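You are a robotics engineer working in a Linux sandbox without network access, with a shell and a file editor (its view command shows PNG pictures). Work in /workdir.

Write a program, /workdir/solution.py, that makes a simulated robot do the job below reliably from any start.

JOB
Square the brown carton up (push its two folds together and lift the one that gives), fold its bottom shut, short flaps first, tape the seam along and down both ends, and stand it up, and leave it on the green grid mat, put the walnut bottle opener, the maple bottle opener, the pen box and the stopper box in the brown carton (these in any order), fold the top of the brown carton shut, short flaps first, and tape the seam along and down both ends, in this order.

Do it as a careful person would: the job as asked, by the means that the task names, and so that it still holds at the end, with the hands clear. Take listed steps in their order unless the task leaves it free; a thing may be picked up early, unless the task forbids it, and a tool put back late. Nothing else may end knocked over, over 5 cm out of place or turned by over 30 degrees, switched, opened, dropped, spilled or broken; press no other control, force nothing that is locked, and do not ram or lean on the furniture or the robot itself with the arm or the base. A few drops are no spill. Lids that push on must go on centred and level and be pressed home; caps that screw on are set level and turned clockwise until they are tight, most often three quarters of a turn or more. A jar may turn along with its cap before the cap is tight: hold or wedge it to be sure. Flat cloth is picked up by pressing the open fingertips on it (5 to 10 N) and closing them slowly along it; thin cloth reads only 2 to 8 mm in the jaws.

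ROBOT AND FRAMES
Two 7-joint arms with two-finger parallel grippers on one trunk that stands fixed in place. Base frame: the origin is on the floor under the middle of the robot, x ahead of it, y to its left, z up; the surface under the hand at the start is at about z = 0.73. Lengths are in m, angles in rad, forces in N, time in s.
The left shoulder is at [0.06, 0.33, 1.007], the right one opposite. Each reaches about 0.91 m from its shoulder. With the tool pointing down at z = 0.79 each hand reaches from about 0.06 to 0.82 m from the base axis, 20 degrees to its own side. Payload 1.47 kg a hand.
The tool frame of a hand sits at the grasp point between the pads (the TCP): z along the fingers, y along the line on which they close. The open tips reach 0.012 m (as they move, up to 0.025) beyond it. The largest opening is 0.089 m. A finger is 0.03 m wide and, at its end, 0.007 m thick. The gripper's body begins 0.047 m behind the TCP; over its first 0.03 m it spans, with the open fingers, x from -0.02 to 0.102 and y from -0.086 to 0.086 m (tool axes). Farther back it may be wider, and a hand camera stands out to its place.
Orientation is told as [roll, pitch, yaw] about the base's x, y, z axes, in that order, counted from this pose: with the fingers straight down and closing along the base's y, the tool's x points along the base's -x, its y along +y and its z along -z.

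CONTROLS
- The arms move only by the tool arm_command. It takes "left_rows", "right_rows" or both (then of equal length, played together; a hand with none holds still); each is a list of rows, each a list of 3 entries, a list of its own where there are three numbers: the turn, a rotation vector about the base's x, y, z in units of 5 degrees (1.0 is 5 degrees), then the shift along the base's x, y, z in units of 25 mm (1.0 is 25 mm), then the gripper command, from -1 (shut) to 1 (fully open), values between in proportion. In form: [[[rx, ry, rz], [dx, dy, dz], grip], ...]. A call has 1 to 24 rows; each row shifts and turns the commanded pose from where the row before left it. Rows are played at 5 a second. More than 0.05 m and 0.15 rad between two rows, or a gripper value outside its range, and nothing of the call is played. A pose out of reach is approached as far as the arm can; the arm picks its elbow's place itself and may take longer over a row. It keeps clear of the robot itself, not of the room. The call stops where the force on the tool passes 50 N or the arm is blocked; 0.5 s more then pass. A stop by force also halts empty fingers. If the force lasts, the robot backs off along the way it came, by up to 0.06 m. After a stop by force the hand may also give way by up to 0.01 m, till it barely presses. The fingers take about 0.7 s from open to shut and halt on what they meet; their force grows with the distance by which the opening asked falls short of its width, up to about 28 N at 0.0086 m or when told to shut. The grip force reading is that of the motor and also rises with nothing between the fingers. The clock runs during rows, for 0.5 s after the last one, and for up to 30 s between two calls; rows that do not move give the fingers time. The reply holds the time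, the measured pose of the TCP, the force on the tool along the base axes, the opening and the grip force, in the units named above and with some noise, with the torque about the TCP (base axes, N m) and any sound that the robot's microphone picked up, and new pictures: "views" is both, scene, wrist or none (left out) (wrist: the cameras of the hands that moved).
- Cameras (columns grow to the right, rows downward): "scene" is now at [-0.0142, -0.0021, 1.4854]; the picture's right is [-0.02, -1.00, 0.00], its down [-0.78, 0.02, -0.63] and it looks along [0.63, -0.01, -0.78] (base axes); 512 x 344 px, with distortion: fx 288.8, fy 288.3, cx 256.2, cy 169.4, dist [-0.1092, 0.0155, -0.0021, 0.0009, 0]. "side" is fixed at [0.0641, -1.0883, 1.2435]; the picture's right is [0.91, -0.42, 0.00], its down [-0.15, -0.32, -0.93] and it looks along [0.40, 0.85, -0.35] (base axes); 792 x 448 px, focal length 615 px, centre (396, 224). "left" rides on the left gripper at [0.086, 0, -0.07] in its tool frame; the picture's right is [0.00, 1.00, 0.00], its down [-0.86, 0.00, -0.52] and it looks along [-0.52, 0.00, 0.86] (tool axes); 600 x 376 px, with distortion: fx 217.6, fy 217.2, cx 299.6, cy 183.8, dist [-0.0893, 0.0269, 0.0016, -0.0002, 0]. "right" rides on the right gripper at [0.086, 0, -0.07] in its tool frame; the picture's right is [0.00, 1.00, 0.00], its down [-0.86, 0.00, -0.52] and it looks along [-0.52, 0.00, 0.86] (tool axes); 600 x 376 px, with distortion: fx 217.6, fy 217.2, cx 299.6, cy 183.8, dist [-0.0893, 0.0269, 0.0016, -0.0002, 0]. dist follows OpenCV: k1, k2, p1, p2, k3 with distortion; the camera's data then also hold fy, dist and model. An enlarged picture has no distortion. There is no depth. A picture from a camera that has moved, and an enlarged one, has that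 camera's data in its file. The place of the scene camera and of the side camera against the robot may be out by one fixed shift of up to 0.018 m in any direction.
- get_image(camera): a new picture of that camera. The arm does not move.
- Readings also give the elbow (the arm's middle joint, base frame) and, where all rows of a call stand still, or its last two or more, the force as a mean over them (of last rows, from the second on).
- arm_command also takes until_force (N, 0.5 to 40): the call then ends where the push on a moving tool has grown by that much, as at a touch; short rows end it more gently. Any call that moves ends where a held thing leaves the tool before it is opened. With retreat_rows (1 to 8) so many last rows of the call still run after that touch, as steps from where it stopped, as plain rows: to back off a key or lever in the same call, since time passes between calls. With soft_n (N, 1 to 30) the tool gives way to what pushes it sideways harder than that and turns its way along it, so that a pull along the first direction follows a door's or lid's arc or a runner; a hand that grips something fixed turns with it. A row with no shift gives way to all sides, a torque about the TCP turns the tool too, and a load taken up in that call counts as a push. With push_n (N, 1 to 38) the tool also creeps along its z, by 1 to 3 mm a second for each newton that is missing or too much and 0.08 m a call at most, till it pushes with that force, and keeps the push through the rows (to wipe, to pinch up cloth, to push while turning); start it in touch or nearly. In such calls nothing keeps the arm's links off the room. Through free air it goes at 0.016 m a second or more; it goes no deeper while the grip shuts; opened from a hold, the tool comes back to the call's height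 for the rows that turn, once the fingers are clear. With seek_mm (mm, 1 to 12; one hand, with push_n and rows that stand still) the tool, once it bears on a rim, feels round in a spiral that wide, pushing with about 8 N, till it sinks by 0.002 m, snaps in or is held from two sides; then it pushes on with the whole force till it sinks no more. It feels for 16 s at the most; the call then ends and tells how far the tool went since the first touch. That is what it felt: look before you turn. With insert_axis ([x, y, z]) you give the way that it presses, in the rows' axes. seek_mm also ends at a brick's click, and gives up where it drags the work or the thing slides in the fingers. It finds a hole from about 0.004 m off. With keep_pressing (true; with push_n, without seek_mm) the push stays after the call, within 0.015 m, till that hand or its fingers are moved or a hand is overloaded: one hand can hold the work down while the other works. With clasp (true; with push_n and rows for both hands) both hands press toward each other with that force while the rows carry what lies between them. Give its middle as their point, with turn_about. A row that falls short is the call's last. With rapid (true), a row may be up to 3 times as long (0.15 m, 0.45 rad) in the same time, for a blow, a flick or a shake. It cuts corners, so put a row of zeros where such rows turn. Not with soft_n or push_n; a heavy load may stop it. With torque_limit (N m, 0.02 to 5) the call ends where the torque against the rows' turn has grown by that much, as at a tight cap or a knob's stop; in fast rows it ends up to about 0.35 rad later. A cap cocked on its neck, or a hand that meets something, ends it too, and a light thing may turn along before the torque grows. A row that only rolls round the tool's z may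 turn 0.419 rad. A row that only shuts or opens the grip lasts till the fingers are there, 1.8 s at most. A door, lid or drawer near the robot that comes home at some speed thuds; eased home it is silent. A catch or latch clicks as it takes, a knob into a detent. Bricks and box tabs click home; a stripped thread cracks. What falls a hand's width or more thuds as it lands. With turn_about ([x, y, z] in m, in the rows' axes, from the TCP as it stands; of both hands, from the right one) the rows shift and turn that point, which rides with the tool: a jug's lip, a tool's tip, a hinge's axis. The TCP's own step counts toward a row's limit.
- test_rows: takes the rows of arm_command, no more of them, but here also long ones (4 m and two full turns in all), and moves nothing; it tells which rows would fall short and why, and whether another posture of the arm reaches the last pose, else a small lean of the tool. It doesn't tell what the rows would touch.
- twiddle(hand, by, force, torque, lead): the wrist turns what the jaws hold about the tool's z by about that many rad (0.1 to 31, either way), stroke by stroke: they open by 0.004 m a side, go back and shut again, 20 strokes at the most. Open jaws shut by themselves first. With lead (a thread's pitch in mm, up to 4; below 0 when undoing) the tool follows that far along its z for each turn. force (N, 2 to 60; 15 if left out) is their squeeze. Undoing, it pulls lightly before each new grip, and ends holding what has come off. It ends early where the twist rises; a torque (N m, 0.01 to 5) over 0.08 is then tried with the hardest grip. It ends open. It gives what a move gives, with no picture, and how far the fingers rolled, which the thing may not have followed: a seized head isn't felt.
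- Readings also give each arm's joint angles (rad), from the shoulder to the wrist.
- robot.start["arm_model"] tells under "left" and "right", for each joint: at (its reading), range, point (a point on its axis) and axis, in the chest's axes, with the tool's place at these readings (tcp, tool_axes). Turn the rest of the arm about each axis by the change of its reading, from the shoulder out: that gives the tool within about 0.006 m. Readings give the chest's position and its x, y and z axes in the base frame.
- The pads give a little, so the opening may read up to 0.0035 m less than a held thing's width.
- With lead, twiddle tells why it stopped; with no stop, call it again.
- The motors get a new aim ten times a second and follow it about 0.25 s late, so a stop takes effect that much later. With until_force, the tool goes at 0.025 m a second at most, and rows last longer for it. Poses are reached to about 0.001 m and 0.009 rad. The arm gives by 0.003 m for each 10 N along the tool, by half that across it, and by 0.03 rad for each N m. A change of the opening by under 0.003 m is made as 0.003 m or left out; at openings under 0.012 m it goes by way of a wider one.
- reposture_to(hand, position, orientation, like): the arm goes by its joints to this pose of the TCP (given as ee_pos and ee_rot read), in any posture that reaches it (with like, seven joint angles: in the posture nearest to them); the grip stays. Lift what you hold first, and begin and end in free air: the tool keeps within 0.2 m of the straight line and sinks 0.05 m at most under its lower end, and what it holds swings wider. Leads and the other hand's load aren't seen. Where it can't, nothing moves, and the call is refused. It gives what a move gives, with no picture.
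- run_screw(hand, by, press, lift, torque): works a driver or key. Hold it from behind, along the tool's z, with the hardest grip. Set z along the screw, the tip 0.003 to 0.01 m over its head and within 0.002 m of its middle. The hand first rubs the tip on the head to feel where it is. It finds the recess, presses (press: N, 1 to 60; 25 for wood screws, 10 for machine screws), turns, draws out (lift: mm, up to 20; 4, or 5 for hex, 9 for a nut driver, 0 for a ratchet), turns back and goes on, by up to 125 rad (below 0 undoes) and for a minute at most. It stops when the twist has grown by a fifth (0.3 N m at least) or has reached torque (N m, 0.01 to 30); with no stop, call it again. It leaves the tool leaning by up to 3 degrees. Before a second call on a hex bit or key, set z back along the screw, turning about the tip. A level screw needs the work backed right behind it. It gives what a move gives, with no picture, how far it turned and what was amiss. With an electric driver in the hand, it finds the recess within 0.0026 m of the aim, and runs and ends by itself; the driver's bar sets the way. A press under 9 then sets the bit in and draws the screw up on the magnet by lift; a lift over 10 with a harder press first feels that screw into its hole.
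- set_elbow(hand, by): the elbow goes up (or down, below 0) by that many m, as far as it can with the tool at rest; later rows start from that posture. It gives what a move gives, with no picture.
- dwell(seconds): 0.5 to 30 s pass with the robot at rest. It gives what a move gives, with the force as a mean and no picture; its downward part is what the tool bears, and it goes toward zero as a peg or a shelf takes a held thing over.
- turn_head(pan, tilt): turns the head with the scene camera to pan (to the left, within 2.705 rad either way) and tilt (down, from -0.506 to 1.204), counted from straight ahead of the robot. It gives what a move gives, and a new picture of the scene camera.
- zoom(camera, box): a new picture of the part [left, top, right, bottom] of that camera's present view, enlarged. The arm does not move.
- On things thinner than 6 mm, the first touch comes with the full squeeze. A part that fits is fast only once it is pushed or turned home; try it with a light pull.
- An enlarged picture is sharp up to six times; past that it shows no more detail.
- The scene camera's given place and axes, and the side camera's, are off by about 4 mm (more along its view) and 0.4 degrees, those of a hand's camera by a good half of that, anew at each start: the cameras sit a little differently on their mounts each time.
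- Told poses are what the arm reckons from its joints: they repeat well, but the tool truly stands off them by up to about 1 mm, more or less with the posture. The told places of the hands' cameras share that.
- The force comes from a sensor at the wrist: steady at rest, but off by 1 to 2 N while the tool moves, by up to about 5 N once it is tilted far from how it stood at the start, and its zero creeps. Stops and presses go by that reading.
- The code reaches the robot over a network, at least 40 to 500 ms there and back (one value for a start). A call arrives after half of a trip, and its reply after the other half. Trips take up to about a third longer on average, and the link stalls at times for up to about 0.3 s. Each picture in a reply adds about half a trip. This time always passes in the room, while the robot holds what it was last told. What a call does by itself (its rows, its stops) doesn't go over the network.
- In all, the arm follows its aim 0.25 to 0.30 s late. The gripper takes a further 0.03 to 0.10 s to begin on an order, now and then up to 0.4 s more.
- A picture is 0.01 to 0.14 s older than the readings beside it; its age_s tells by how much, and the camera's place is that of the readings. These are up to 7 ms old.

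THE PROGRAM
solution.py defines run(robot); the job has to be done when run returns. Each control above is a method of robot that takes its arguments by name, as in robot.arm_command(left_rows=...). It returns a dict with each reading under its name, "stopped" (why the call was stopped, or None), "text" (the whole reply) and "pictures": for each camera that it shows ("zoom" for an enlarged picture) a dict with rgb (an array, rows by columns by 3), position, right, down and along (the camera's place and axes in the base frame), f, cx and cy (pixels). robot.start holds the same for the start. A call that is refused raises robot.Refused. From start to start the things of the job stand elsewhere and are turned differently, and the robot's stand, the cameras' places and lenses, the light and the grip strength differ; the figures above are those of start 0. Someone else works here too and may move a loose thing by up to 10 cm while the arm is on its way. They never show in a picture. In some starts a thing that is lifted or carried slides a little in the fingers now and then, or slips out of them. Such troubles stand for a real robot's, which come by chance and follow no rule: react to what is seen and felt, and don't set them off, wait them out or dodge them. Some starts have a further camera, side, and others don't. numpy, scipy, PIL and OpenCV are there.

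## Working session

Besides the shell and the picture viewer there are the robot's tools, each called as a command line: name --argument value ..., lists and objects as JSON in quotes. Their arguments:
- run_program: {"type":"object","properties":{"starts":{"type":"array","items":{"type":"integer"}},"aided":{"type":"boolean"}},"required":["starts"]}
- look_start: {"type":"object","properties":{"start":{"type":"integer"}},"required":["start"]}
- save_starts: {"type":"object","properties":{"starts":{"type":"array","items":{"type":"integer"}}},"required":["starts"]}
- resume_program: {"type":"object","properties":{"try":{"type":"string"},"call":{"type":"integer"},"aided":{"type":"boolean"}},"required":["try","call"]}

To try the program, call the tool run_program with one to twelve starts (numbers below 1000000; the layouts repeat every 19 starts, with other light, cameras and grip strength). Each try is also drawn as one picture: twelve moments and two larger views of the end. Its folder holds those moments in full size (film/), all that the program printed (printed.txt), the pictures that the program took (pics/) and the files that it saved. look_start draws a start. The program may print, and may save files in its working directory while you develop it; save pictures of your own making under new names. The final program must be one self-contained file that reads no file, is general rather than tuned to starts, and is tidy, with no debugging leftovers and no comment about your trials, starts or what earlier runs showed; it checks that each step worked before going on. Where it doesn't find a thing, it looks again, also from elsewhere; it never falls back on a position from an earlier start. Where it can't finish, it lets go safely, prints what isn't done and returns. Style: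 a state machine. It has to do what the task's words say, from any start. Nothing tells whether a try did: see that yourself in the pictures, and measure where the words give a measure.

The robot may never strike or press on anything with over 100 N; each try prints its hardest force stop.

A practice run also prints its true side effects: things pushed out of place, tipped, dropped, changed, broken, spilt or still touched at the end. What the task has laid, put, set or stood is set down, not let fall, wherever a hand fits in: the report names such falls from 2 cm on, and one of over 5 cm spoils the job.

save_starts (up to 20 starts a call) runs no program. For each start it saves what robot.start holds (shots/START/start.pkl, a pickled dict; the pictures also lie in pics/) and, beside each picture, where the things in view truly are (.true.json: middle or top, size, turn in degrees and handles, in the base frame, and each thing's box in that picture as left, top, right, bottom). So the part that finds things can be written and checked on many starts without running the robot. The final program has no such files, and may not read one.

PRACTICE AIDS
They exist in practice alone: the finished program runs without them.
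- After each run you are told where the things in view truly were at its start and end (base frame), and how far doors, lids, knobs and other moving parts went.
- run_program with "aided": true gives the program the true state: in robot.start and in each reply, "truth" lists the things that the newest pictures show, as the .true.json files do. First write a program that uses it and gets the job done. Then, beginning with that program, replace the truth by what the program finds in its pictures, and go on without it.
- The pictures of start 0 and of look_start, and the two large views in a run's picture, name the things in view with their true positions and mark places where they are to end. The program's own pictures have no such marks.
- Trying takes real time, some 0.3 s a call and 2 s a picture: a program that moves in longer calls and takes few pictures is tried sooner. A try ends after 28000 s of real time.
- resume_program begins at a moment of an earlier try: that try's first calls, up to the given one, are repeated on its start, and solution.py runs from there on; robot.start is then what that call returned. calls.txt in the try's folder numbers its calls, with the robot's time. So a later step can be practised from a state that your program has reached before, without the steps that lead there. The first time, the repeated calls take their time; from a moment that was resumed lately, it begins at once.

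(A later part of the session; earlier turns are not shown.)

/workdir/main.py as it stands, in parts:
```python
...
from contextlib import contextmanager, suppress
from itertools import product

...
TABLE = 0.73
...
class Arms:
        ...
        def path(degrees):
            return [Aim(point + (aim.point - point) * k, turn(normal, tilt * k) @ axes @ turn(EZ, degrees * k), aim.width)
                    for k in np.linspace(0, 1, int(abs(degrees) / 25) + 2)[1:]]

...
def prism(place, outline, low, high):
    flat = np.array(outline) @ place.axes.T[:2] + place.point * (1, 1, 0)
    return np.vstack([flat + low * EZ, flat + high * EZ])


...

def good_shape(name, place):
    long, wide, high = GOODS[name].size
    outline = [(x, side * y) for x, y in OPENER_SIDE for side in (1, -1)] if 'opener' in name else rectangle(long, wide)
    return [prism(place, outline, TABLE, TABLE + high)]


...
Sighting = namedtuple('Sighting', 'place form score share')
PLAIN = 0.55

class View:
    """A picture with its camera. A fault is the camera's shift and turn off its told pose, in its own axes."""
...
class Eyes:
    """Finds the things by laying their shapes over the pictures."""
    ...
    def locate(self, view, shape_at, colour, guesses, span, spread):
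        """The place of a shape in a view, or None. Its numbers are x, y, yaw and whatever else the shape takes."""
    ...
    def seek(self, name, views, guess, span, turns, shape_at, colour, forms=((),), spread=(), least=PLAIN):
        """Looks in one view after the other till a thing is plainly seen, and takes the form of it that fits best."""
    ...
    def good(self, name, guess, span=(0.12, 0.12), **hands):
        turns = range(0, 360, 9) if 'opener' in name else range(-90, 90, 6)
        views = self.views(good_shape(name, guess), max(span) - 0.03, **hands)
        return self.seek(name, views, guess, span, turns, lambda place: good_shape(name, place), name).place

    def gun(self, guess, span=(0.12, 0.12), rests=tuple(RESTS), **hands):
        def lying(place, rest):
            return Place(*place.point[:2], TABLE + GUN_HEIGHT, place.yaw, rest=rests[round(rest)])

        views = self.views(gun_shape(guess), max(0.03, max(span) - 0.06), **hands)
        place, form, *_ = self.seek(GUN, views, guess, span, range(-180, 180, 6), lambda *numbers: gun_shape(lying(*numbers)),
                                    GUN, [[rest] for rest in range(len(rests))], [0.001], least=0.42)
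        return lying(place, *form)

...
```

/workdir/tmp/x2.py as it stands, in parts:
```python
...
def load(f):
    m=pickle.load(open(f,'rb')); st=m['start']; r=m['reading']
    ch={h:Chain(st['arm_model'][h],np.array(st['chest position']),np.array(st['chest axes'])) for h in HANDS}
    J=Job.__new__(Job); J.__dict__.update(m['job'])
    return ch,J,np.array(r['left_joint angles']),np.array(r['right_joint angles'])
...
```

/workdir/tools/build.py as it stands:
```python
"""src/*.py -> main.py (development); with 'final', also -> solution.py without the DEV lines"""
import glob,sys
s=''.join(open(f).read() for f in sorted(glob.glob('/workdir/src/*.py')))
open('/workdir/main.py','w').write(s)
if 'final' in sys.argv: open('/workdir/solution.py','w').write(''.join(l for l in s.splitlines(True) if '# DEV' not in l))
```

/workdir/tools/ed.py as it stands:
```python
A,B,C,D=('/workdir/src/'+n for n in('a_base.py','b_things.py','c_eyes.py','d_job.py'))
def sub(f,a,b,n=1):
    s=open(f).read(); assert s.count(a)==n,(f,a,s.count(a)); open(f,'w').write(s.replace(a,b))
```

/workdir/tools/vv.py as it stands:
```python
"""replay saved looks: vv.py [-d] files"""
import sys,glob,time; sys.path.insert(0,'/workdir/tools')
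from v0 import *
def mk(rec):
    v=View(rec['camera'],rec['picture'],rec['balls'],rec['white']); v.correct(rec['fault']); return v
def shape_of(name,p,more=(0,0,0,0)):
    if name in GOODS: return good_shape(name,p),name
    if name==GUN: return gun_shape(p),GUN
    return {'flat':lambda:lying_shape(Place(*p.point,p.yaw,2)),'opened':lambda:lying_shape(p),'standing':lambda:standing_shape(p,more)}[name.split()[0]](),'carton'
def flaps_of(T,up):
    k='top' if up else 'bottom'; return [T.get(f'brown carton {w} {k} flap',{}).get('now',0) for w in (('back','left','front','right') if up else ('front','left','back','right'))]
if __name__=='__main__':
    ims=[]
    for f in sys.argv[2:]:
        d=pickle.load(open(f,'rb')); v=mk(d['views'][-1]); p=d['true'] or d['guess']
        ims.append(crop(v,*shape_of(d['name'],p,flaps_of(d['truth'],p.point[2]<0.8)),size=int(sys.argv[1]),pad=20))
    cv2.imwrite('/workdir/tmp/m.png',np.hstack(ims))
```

View /workdir/tmp/m.png

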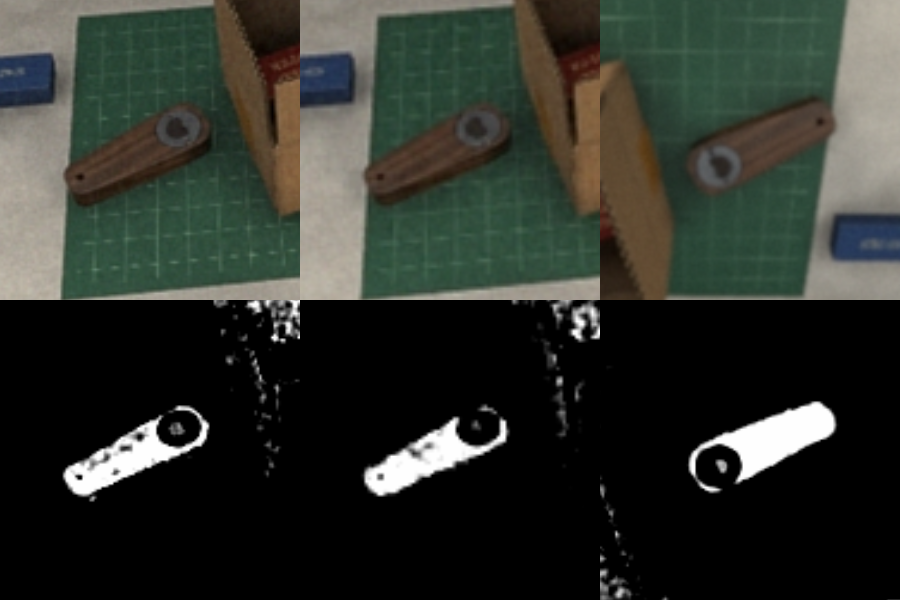

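```bash
cd /workdir && cat > tmp/w6.py <<'E'
import sys; sys.path.insert(0,'/workdir/tools')
from vv import *
from multiprocessing import Pool
M.Sighting.__new__.__defaults__=(0,)
def shp(n,p,foot):
    s=good_shape(n,p)[0]; k=len(s)//2; s[:k,2]+=foot*(s[k:,2]-s[:k,2]); return [s]
L0=View.likeness
def L1(v,c):
    if c not in GOODS: return L0(v,c)
    like=L0(v,c); mat=np.array(COLOURS['mat'][0]); best=like
    first,last,radius=map(np.array,COLOURS[c])
    for k in(0.2,0.4):
        M.COLOURS[c+str(k)]=(first+k*(mat-first),last+k*(mat-last),radius); best=np.maximum(best,np.minimum(L0(v,c+str(k)),-L0(v,'table0')))
    return best
M.COLOURS['table0']=((0,0),(0,0),0.08)
def one(a):
    f,k=a; d=pickle.load(open(f,'rb')); n=d['name']; t=d['true']; r=d['views'][k]; o=f'{f[5:-4]} {r["camera"][0]}'
    e=M.Eyes(None,None); turns = range(0, 360, 9) if 'opener' in n else range(-90, 90, 6); g=d['guess']
    for L,foot in((L0,0),(L0,0.97),(L1,0)):
        View.likeness=L
        s=e.locate(mk(r),lambda p:shp(n,p,foot),n,[vec(*g.point[:2],g.yaw+b) for b in turns],(0.28,0.33),(8,))
        o+=' | none' if s is None else f' | {s.share:.2f} {np.linalg.norm((s.place.point-t.point)[:2])*1000:.1f} {(s.place.yaw-t.yaw+90)%180-90:.1f}'
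    return o
if __name__=='__main__':
    A=[(f,k) for f in('runs/092_start194/v386_walnut.pkl','runs/092_start194/v402_walnut.pkl') for k in range(3)]+[('runs/091_start178/v262_walnut.pkl',0),('runs/091_start178/v269_walnut.pkl',0),('runs/091_start186/v014_walnut.pkl',0),('runs/083_start169/v012_maple.pkl',0),('runs/079_start163/v253_pen.pkl',0)]
    print('\n'.join(Pool(2).map(one,A)))
E
OMP_NUM_THREADS=1 tools/py tmp/w6.py
```

```text
092_start194/v386_walnut s | 0.45 12.5 -8.4 | 0.74 2.9 -0.0 | 0.55 12.3 -8.7
092_start194/v386_walnut s | 0.38 12.4 -7.7 | 0.71 2.4 1.7 | 0.42 12.4 -7.2
092_start194/v386_walnut l | 0.42 7.1 0.9 | 0.61 1.4 0.6 | 0.71 2.0 0.1
092_start194/v402_walnut s | 0.51 12.5 -8.4 | 0.73 3.2 0.1 | 0.57 12.2 -8.8
092_start194/v402_walnut s | 0.39 13.2 -6.1 | 0.59 2.0 1.9 | 0.41 12.9 -7.3
092_start194/v402_walnut l | 0.42 7.9 0.8 | 0.61 1.5 0.3 | 0.76 1.7 0.6
091_start178/v262_walnut s | 0.57 0.4 -0.8 | 0.45 5.6 -0.3 | 0.78 1.0 0.2
091_start178/v269_walnut l | 0.95 0.8 0.4 | 0.95 0.8 0.4 | 1.00 0.9 0.5
091_start186/v014_walnut s | 0.96 1.8 -0.6 | 0.58 14.3 8.7 | 0.96 1.8 -0.6
083_start169/v012_maple s | 0.61 1.1 1.0 | 0.76 1.2 0.5 | 0.61 1.1 1.0
079_start163/v253_pen s | 0.98 1.4 -0.3 | 0.61 1.0 -0.4 | 0.70 1.4 -0.6
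```

```bash
cd /workdir && tools/py - <<'E'
import sys; sys.path.insert(0,'/workdir/tools')
from ed import *
sub(B,'''def good_shape(name, place):
''','''def good_shape(name, place, cut=0.0):
    """A good, less some share of its height at the foot."""
''')
sub(B,"return [prism(place, outline, TABLE, TABLE + high)]","return [prism(place, outline, TABLE + cut * high, TABLE + high)]")
sub(C,'''        turns = range(0, 360, 9) if 'opener' in name else range(-90, 90, 6)
        views = self.views(good_shape(name, guess), max(span) - 0.03, **hands)
        return self.seek(name, views, guess, span, turns, lambda place: good_shape(name, place), name).place
''','''        """A good. On the mat its sides take on the mat's colour, so its top alone is tried too."""
        turns = range(0, 360, 9) if 'opener' in name else range(-90, 90, 6)
        views = self.views(good_shape(name, guess), max(span) - 0.03, **hands)
        return self.seek(name, views, guess, span, turns, partial(good_shape, name), name, [[0], [0.95]], [0.001], DIM).place
''')
sub(C,"least=0.42)","least=DIM)")
sub(C,"PLAIN = 0.55","PLAIN, DIM = 0.55, 0.42")
sub(A,"from itertools import product","from functools import partial\nfrom itertools import product")
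E
python3 tools/build.py; R=runs/092_start194; sed -n '/^166 /,/^207 /p' $R/log.txt | sed -E 's/ q\[[^]]*\] e\[[^]]*\]//' | cut -c1-230; grep -n "see tape" $R/log.txt | sed -n 9,22p; ls $R/s1[89]* $R/s2*
```

```text
166 leave_seam:1545 t378 L[0.55 0.33 1.2] F[-0.3 -0.2 -0.3] w45 r10N 
167 leave_seam:1547 t383 R[0.63 -0.439 1.11] F[0.7 1.7 -5.5] w0 bb90 fb90 lb89? lw89? rb89 r7 c[0.477, -0.123, 0.854] y-74.0 t90 [tape in [-278, 230, -4]] heard: thud stopped in row 22 (right hand): the held thing left the tool; t
!! leave_seam: the tape gun slipped out of the right hand
== leave_seam
169 leave_seam:1547 t386 R[0.636 -0.582 0.955] F[0.6 1.0 -4.4] w0  [tape at [643, -519, 757] y110 t175]
== review_gun
170 back_off:949 t388 R[0.636 -0.582 0.955] F[0.8 0.7 -4.0] w20 
171 back_off:953 t390 R[0.603 -0.566 1.04] F[0.8 0.8 -4.0] w20 
172 back_off:954 t393 R[0.36 -0.561 1.12] F[-0.4 -0.1 -0.4] w20 
   see tape gun scene 1 q31/63/31/32/22 n33 [1] err [ 4.3 -4.6] -2.8 sh90
== take_gun
174 take_gun:1394 t400 R[0.6 -0.628 1.051] F[0.2 0.1 0.0] w20 
175 take_gun:1395 t404 R[0.662 -0.628 0.92] F[0.0 0.2 -0.5] w20 
176 find_gun_below:1382 t405 R[0.651 -0.593 0.9] F[0.3 0.3 -0.4] w89 
   see tape gun right 1 q26/65/19/22/49 n35 [1] err [-0.9  8.2] -1.4 sh90
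178 take_gun:1404 t409 R[0.666 -0.641 0.822] F[-0.2 0.5 -0.5] w50 
179 take_gun:1405 t413 R[0.668 -0.642 0.763] F[0.1 0.0 0.1] w50 
180 take_gun:1407 t415 R[0.668 -0.642 0.763] F[0.1 -0.2 0.2] w22 
== flip_gun
181 flip_gun:1432 t420 R[0.638 -0.553 1.034] F[-0.1 0.6 -4.3] w22  [tape in [-99, -17, 99]]
182 flip_gun:1432 t422 R[0.654 -0.599 1.064] F[0.3 0.0 -4.0] w22  [tape in [-96, -17, 103]] right hand out of reach, approached as far as the arm can: row 5 (row 5: the arm is stretched; short by 0.014 m and 0.0 rad)
!! flip_gun: the right hand fell short by 0.053 m
== review_gun
184 back_off:948 t427 R[0.653 -0.598 0.951] F[-0.2 0.0 -3.1] w22  [tape at [639, -501, 848] y109 t137] stopped in row 24 (right hand): the force on the tool changed by as much as was asked; the
185 back_off:949 t429 R[0.652 -0.598 0.952] F[0.3 0.3 -0.2] w42  [tape at [582, -600, 757] y85 t174]
186 back_off:953 t431 R[0.653 -0.598 1.039] F[0.1 0.1 -0.5] w42 
187 back_off:954 t434 R[0.361 -0.559 1.12] F[0.1 0.3 0.1] w42 
   see tape gun scene 1 q34/65/50/41/28 n38 [1] err [ 2.7 -5.7] -5.1 sh90
== take_gun
189 take_gun:1394 t441 R[0.494 -0.733 1.051] F[0.2 0.1 0.0] w42 
190 take_gun:1395 t445 R[0.545 -0.733 0.922] F[-0.2 0.0 0.0] w42 
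191 find_gun_below:1382 t446 R[0.551 -0.693 0.909] F[0.3 0.3 0.2] w89 
   see tape gun right 1 q36/46/64/28/37 n31 [2] err [128.  -99.5] -71.1 sh90
193 take_gun:1404 t454 R[0.655 -0.714 0.892] F[0.1 -0.5 -0.9] w82 
194 take_gun:1405 t457 R[0.676 -0.709 0.835] F[0.5 -0.1 -0.8] w82 
195 take_gun:1407 t459 R[0.675 -0.709 0.835] F[0.5 -0.5 -1.1] w0 
!! take_gun: the right hand did not get hold of the tape gun
== review_gun
197 back_off:949 t461 R[0.675 -0.709 0.835] F[0.7 -0.3 -1.2] w20 
198 back_off:953 t464 R[0.662 -0.712 1.039] F[0.3 -0.4 -1.3] w20 
199 back_off:954 t466 R[0.359 -0.56 1.12] F[-0.1 0.0 0.4] w20 
   see tape gun scene 1 q33/68/49/32/30 n46 [1] err [ 2.8 -5.3] -5.2 sh90
== take_gun
201 take_gun:1394 t474 R[0.496 -0.732 1.052] F[0.3 0.1 -0.3] w20 
202 take_gun:1395 t478 R[0.544 -0.733 0.922] F[-0.1 0.2 -0.3] w20 
203 find_gun_below:1382 t479 R[0.552 -0.692 0.909] F[0.1 0.2 0.0] w89 
   see tape gun right 1 q37/46/61/37/33 n25 [2] err [128.6 -99. ] -71.2 sh90
205 take_gun:1404 t487 R[0.655 -0.711 0.892] F[0.4 -0.1 -1.2] w82 
206 take_gun:1405 t490 R[0.675 -0.707 0.836] F[0.9 -0.4 -0.9] w82 
207 take_gun:1407 t492 R[0.676 -0.706 0.836] F[0.6 -0.4 -1.1] w0 
209:   see tape gun scene 1 q34/65/50/41/28 n38 [1] err [ 2.7 -5.7] -5.1 sh90
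214:   see tape gun right 1 q36/46/64/28/37 n31 [2] err [128.  -99.5] -71.1 sh90
223:   see tape gun scene 1 q33/68/49/32/30 n46 [1] err [ 2.8 -5.3] -5.2 sh90
228:   see tape gun right 1 q37/46/61/37/33 n25 [2] err [128.6 -99. ] -71.2 sh90
237:   see tape gun scene 1 q34/68/48/41/30 n48 [1] err [ 3.2 -4.5] -5.3 sh90
242:   see tape gun right 1 q35/46/59/38/40 n21 [2] err [128.4 -98.7] -71.1 sh90
251:   see tape gun scene 1 q34/68/49/39/30 n46 [1] err [ 3.4 -4.4] -5.4 sh90
256:   see tape gun right 1 q36/45/60/37/39 n23 [2] err [128.4 -98.7] -71.3 sh90
265:   see tape gun scene 1 q36/68/48/42/28 n48 [1] err [ 3.4 -4.8] -5.3 sh90
270:   see tape gun right 1 q32/46/60/35/37 n23 [2] err [128.3 -99.7] -71.0 sh90
279:   see tape gun scene 1 q34/68/49/44/25 n46 [1] err [ 3.  -5.8] -5.2 sh90
285:   see tape gun scene 3 q36/46/23/34/37/35/52/47/30/34/31/72/50/42/35 n58 [1] err [ 3.6 -4.5] -5.5 sh90
303:   see tape gun scene 1 q74/43/39/19/29 n73 [0] err [ 2. -2.] 0.6 sh90
308:   see tape gun right 1 q74/42/40/38/59 n65 [0] err [ 1.5 -2.1] 0.7 sh90
runs/092_start194/s182_flip_gun.json
runs/092_start194/s182_flip_gun.png
runs/092_start194/s195_take_gun.json
runs/092_start194/s195_take_gun.png
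runs/092_start194/s207_take_gun.json
runs/092_start194/s207_take_gun.png
runs/092_start194/s219_take_gun.json
runs/092_start194/s219_take_gun.png
runs/092_start194/s231_take_gun.json
runs/092_start194/s231_take_gun.png
runs/092_start194/s243_take_gun.json
runs/092_start194/s243_take_gun.png
```

```bash
cd /workdir && wc -l src/*.py main.py && cat src/a_base.py
```

```text
   395 src/a_base.py
   136 src/b_things.py
   355 src/c_eyes.py
   950 src/d_job.py
  1836 main.py
  3672 total
"""Squares, tapes, fills and closes a carton with two arms and a tape gun."""
import re
from collections import Counter, namedtuple
from contextlib import contextmanager, suppress
from functools import partial
from itertools import product

import cv2
import numpy as np
from scipy import ndimage
from scipy.optimize import least_squares
from scipy.spatial.transform import Rotation

DEG = np.pi / 180
EX, EY, EZ = np.eye(3)
HANDS = ('left', 'right')
SIDE = {'left': 1, 'right': -1}
HAND_DOWN = np.diag([-1.0, 1.0, -1.0])
WIDEST = 0.089
FINGER_HALF = 0.015
WRIST, REACH = 0.247, 0.705
TABLE = 0.73

# The carton, between the middles of its boards.
HALF_LONG, HALF_WIDE, HALF_HIGH, FLAP, BOARD = 0.1118, 0.077, 0.048, 0.076, 0.0036
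TOP, END = HALF_HIGH + BOARD / 2, HALF_LONG + BOARD / 2
ON_FLAPS = TABLE + FLAP + HALF_HIGH
WORK_YAW = 15
MAT = (0.3, 0.45)

# The tape gun in its own frame: x from the handle to the nose, z up as it lies.
GUN_HEIGHT = 0.029
GUN_GRASP = np.array([-0.0605, -0.017, 0.003])
GUN_ROLLER = np.array([0.141, -0.051, 0.0])
ROLLER_RADIUS = 0.012
TAIL = 0.043


class Trouble(Exception):
    """A step did not go as planned."""


# ---------------------------------------------------------------- geometry

def vec(*numbers):
    return np.array(numbers, float)


def unit(v):
    return v / (np.linalg.norm(v, axis=-1, keepdims=True) + 1e-12)


def sin(degrees):
    return np.sin(degrees * DEG)


def cos(degrees):
    return np.cos(degrees * DEG)


def turn(axis, degrees):
    return Rotation.from_rotvec(np.asarray(axis, float) * degrees * DEG).as_matrix()


def turn_vector(rotation):
    return Rotation.from_matrix(rotation).as_rotvec()


def tool(along, camera):
    """The hand's axes, with its fingers along one direction and its camera toward another."""
    z = unit(along)
    x = unit(camera - z * (camera @ z))
    return np.column_stack([x, np.cross(z, x), z])


def leaning(camera, toward, degrees):
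    """A hand that points down, with its wrist leaning toward a level direction."""
    return turn(unit(np.cross(EZ, toward)), degrees) @ tool(-EZ, camera)


def tip_reach(width):
    """How far the fingertips stand beyond the TCP at an opening."""
    return np.interp(width, [0, 0.03, 0.05, 0.07, WIDEST], [0.025, 0.025, 0.023, 0.019, 0.012])


class Place:
    """A level frame: where a thing is and how it is turned; also the carton's shear, and the side that the gun rests on."""

    def __init__(self, x, y, z, yaw, shear=90.0, rest='plate'):
        self.point, self.yaw, self.shear, self.rest = vec(x, y, z), yaw, shear, rest
        self.axes = turn(EZ, yaw)
        self.ex, self.ey, _ = self.axes.T

    def at(self, x, y, z):
        return self.point + self.axes @ vec(x, y, z)

    def local(self, points):
        return (points - self.point) @ self.axes


# ---------------------------------------------------------------- motion

# Joint angles about which the arms work.
POSTURE = {
    'park': {'left': [-0.3, 0.0, 0.0, 2.1, 0.0, 1.0, -0.6], 'right': [0.3, 0.0, 0.0, 2.1, 0.0, 1.0, 0.6]},
    'lookout': {'left': [0.5, 0.0, -0.2, 1.9, 0.0, 1.2, -2.6], 'right': [-0.3, 0.1, 0.0, 1.8, 0.0, 1.3, 2.7]},
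    'fold': {'left': [0.5, 0.6, 0.1, 1.6, 0.0, 0.9, 2.2], 'right': [0.0, 0.5, -0.2, 1.8, 0.1, 1.1, 1.4]},
    'upend': [-0.2, 0.5, 1.2, 2.4, 0.3, -0.8, -1.8],
    'pinch': {'left': [0.3, 0.6, 0.3, 1.3, 0.0, 0.9, 0.8], 'right': [0.0, 0.4, 0.0, 1.5, 0.0, 1.1, 0.0]},
    'gun': [-0.3, 0.3, 0.0, 1.8, 0.0, 0.9, 2.5],
    'tipped': [-0.7, 0.5, 0.1, 1.8, 0.5, 1.2, 2.2],
    'tape': [-0.3, 0.38, -0.2, 2.32, 0.05, -0.7, 1.3],
    'aside': [0.1, 0.12, -0.2, 1.23, 0.2, 1.76, -1.4],
    'fill': [-0.3, 0.2, 0.0, 1.8, 0.0, 1.1, 0.0],
    'clasp': {'left': [0.6, 0.3, -0.3, 2.3, 1.9, 1.1, -2.5], 'right': [-0.6, 0.9, 0.4, 1.4, 0.6, 1.5, -2.2]},
}
PARK = {'left': vec(0.36, 0.52, 1.12), 'right': vec(0.36, -0.56, 1.12)}
ASIDE = vec(0.55, 0.33, 1.2)
LOOKOUT = {'left': vec(0.45, 0.05, 1.06), 'right': vec(0.48, -0.52, 1.06)}


class Chain:
    """The kinematics of one arm, used to pick postures that keep clear of the joints' limits."""

    def __init__(self, model, chest, chest_axes):
        self.zero = np.array(model['at'])
        self.low, self.high = np.array(model['range']).T
        self.points = chest + np.array(model['point']) @ chest_axes
        self.axes = np.array(model['axis']) @ chest_axes
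        self.tcp = chest + np.array(model['tcp']) @ chest_axes
        self.tool = (np.array(model['tool_axes']) @ chest_axes).T

    def forward(self, joints):
        turns = Rotation.from_rotvec(self.axes * (joints - self.zero)[:, None]).as_matrix()
        rotation, shift, points, axes = np.eye(3), np.zeros(3), [], []
        for point, axis, turned in zip(self.points, self.axes, turns):
            points.append(rotation @ point + shift)
            axes.append(rotation @ axis)
            shift, rotation = shift + rotation @ (point - turned @ point), rotation @ turned
        tcp = rotation @ self.tcp + shift
        jacobian = np.vstack([np.cross(axes, tcp - points).T, 0.3 * np.array(axes).T])
        return tcp, rotation @ self.tool, jacobian, points

    def room(self, joints):
        return np.minimum(joints - self.low, self.high - joints).min()

    def solve(self, point, axes, seed, ease=True):
        """The joint angles near the seed that reach a pose, eased off their limits; None if there are none."""
        joints = np.clip(seed, self.low, self.high)
        for count in range(0 if ease else 15, 60):
            tcp, rotation, jacobian, _ = self.forward(joints)
            error = np.r_[point - tcp, 0.3 * turn_vector(axes @ rotation.T)]
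            if count >= 15 and np.linalg.norm(error) < 3e-4:
                return joints
            away = 2 * (np.clip(joints, self.low + 0.2, self.high - 0.2) - joints) * (count < 15)
            if ease and count >= 15:
                jacobian = jacobian * (np.abs(joints - np.clip(joints, self.low + 0.03, self.high - 0.03)) == 0)
            inverse = jacobian.T @ np.linalg.inv(jacobian @ jacobian.T + 1e-4 * np.eye(6))
            step = inverse @ (error - jacobian @ away) + away
            joints = np.clip(joints + step * min(1, 0.3 / (np.abs(step).max() + 1e-9)), self.low, self.high)
        return None


class Aim:
    """A waypoint of a hand; what is left out stays as it is."""

    def __init__(self, point=None, axes=None, width=None, rows=1):
        self.point, self.axes, self.width, self.rows = point, axes, width, rows


class Arms:
    """Keeps the commanded poses of the hands and turns waypoints into rows."""

    def __init__(self, robot):
        self.robot = robot
        self.reading = robot.start
        chest = np.array(robot.start['chest position']), np.array(robot.start['chest axes'])
        self.chain = {hand: Chain(robot.start['arm_model'][hand], *chest) for hand in HANDS}
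        self.point, self.axes, self.loads = {}, {}, {}
        self.sounds = ''
        self.opening = {hand: self.width(hand) for hand in HANDS}
        for hand in HANDS:
            self.sync(hand)

    def pose(self, hand):
        turned = Rotation.from_euler('xyz', self.reading[hand + '_ee_rot']).as_matrix()
        return np.array(self.reading[hand + '_ee_pos']), turned @ HAND_DOWN

    def force(self, hand):
        return np.array(self.reading[hand + '_ft_force'])

    def width(self, hand):
        return self.reading[hand + '_gripper_width']

    def joints(self, hand):
        return np.array(self.reading[hand + '_joint angles'])

    def spare_reach(self, hand, aim):
        """How much farther from the shoulder the wrist could be in a pose."""
        return REACH - np.linalg.norm(aim.point - WRIST * aim.axes[:, 2] - self.chain[hand].points[1])

    def homeward(self, hand, point):
        """The level direction from a point to the shoulder."""
        return unit((self.chain[hand].points[1] - point) * (1, 1, 0))

    def over(self, hand, aim):
        """A point in free air over a pose."""
        return aim.point - 0.1 * aim.axes[:, 2] + 0.11 * EZ + 0.04 * self.homeward(hand, aim.point)

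    def reachable(self, hand, aim):
        """A pose, drawn back toward the robot where the arm is too short for it."""
        return Aim(aim.point - 1.2 * max(0.0, 0.02 - self.spare_reach(hand, aim)) * EX, aim.axes, aim.width)

    def balls(self, camera):
        """Balls (x, y, z, radius) that cover those parts of the arms that a camera may see."""
        balls = []
        for hand in HANDS:
            point, axes = self.pose(hand)
            half, tip = self.width(hand) / 2, tip_reach(self.width(hand))
            parts = [(x, side * (half + y), z, radius) for side in (1, -1) for x in (-0.009, 0.009) for y, z, radius in
                     ((0.003, tip - 0.005, 0.01), (0.004, tip - 0.017, 0.011), (0.008, tip - 0.032, 0.015),
                      (0.018, -0.035, 0.02), (0.02, -0.055, 0.025))]
            if camera != hand:
                parts += [(0, 0, z, 0.06) for z in (-0.095, -0.13, -0.17, -0.21)] + [(0.085, 0, -0.09, 0.04)]
                joints = self.chain[hand].forward(self.joints(hand))[3]
                balls += [(*centre, 0.075) for first, last in zip(joints, joints[1:]) for centre in np.linspace(first, last, 7)]
            balls += [(*(point + axes @ part[:3]), part[3]) for part in parts]
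        return np.array(balls)

    def heard(self, sound):
        """Whether a sound was picked up since this was last asked."""
        sounds, self.sounds = self.sounds, ''
        return sound in sounds

    def sync(self, hand):
        self.point[hand], self.axes[hand] = self.pose(hand)

    def _rows(self, paths, step, swing):
        """Cuts the paths into rows; each row comes with the state that it ends in."""
        state = {hand: (self.point[hand], self.axes[hand], self.opening[hand]) for hand in paths}
        rows = {hand: [] for hand in paths}
        for index in range(max(map(len, paths.values()))):
            legs, count = {}, 1
            for hand, path in paths.items():
                aim = path[index] if index < len(path) else Aim()
                point, axes, width = state[hand]
                shift = np.zeros(3) if aim.point is None else aim.point - point
                twist = np.zeros(3) if aim.axes is None else turn_vector(aim.axes @ axes.T)
                legs[hand] = shift, twist, width if aim.width is None else aim.width
                length = max(np.linalg.norm(shift) / step, np.linalg.norm(twist) / swing)
                count = max(count, aim.rows, int(np.ceil(length - 1e-6)))
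            for hand, (shift, twist, width) in legs.items():
                grip = float(np.clip(2 * width / WIDEST - 1, -1, 1))
                row = [(twist / count / (5 * DEG)).tolist(), (shift / count / 0.025).tolist(), grip]
                for _ in range(count):
                    point, axes, _ = state[hand]
                    state[hand] = point + shift / count, turn(twist, 1 / count / DEG) @ axes, width
                    rows[hand].append((row, state[hand]))
        return rows

    def move(self, step=0.04, swing=0.12, rest=0, touch=None, **paths):
        """Runs each named hand through its waypoints. Tells whether a touch ended the move."""
        paths = {hand: list(path) for hand, path in paths.items()}
        if rest:
            longest = max(map(len, paths.values()))
            for path in paths.values():
                path += [Aim()] * (longest - len(path)) + [Aim(rows=rest)]
        rows = self._rows(paths, step, swing)
        options = {} if touch is None else {'until_force': touch}
        for first in range(0, max(map(len, rows.values())), 24):
            part = {hand: rows[hand][first:first + 24] for hand in rows}
            self.reading = self.robot.arm_command(**{hand + '_rows': [row for row, _ in part[hand]] for hand in part}, **options)
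            self.sounds += ' '.join(re.findall('^heard.*', self.reading['text'], re.MULTILINE))
            for hand in part:
                self.point[hand], self.axes[hand], self.opening[hand] = part[hand][-1][1]
            why = self.reading['stopped']
            if why:
                for hand in HANDS:
                    self.sync(hand)
            self.check_loads()
            if why:
                if 'left the tool' in why:
                    reached = first + int(re.search(r'\d+', why).group()) - 1
                    return self.move(step, swing, 0, touch,
                                     **{hand: [Aim(*state) for _, state in rows[hand][reached:]] for hand in rows})
                if touch is None:
                    raise Trouble(why)
                return True
            for hand in part:
                self._check_arrival(hand)
        return False

    def check_loads(self):
        for hand, (name, width) in list(self.loads.items()):
            if self.width(hand) < width / 2:
                del self.loads[hand]
                raise Trouble(f'the {name} slipped out of the {hand} hand')

    def _check_arrival(self, hand):
        slack = 0.005 + 0.0008 * np.linalg.norm(self.force(hand))
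        miss = np.linalg.norm(self.pose(hand)[0] - self.point[hand])
        if miss > slack:
            self.sync(hand)
            if miss > 0.03:
                raise Trouble(f'the {hand} hand fell short by {miss:.3f} m')

    def go(self, hand, *path, **options):
        return self.move(**{hand: path}, **options)

    def shift(self, hand, by, **options):
        return self.go(hand, Aim(self.point[hand] + by), **options)

    def grasp(self, hand, name, least, most):
        """Shuts the fingers on a thing of a known width, which from then on is watched for slipping out."""
        self.go(hand, Aim(width=0, rows=5))
        if not least < self.width(hand) < most:
            raise Trouble(f'the {hand} hand did not get hold of the {name}')
        self.loads[hand] = name, self.width(hand)

    def release(self, hand, width):
        self.loads.pop(hand, None)
        self.go(hand, Aim(width=width, rows=4))

    def approach(self, newtons=6, **paths):
        """A slow move on which nothing ought to be met."""
        if self.move(step=0.005, swing=0.05, touch=newtons, **paths):
            raise Trouble('a hand met something on its way')

    def wind(self, hand, aim, **options):
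        """Goes straight to a pose in free air, rolling the wrist the way round that keeps it off its limit."""
        point, axes, chain = self.point[hand], self.axes[hand], self.chain[hand]
        normal = np.cross(axes[:, 2], aim.axes[:, 2])
        tilt = np.arctan2(np.linalg.norm(normal), axes[:, 2] @ aim.axes[:, 2]) / DEG
        normal = unit(normal)
        roll = turn_vector((turn(normal, tilt) @ axes).T @ aim.axes)[2] / DEG

        def path(degrees):
            return [Aim(point + (aim.point - point) * k, turn(normal, tilt * k) @ axes @ turn(EZ, degrees * k), aim.width)
                    for k in np.linspace(0, 1, int(abs(degrees) / 25) + 2)[1:]]

        def room(waypoints):
            joints = self.joints(hand)
            for waypoint in waypoints:
                joints = chain.solve(waypoint.point, waypoint.axes, joints, ease=False)
                if joints is None:
                    return -1.0
            return chain.high[6] - abs(joints[6])

        short, long = path(roll), path(roll - np.copysign(360, roll))
        self.go(hand, *(short if room(short) >= min(0.3, room(long)) else long), **options)

    def swing_to(self, hand, point, axes, like, splits=3):
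        """Goes by the joints to a pose in free air, in a posture like the given one; in parts, if it would swing wide."""
        chain, start = self.chain[hand], self.joints(hand)
        solved = chain.solve(point, axes, np.array(like))
        goal = np.array(like) if solved is None else solved
        way = np.array([chain.forward(joints)[0] for joints in np.linspace(start, goal, 9)])
        sag = way[[0, -1], 2].min() - way[:, 2].min()
        bow = np.linalg.norm(way - np.linspace(way[0], way[-1], 9), axis=1).max()
        if not splits or solved is None or (sag < 0.025 and bow < 0.2):
            angles = Rotation.from_matrix(axes @ HAND_DOWN).as_euler('xyz')
            try:
                self.reading = self.robot.reposture_to(
                    hand=hand, position=point.tolist(), orientation=angles.tolist(), like=goal.tolist())
            except self.robot.Refused:
                if not splits:
                    raise
            else:
                self.sync(hand)
                self.check_loads()
                if self.reading['stopped']:
                    raise Trouble(f"a change of posture was stopped: {self.reading['stopped']}")
                return
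        between = (start + goal) / 2
        between += np.linalg.pinv(chain.forward(between)[2][:3]) @ ((sag + 0.03) * EZ)
        self.swing_to(hand, *chain.forward(between)[:2], between, splits - 1)
        self.swing_to(hand, point, axes, goal, splits - 1)

    def park(self, *hands):
        for hand in hands:
            self.swing_to(hand, PARK[hand], tool(-EZ, EX), POSTURE['park'][hand])

    def press(self, hand, way, newtons, free, stiffness, most):
        """Creeps along a direction till the push over the free reading is as asked. Returns the way gone."""
        gone = 0.0
        for _ in range(14):
            lack = newtons + (self.force(hand) - free) @ way
            if -0.4 * newtons < lack < 0.2 * newtons:
                return gone
            step = np.clip(lack / stiffness, -0.004, 0.004)
            gone += step
            if gone > most:
                break
            self.shift(hand, step * way, rest=2)
        raise Trouble(f'the {hand} hand found nothing to press on')
```

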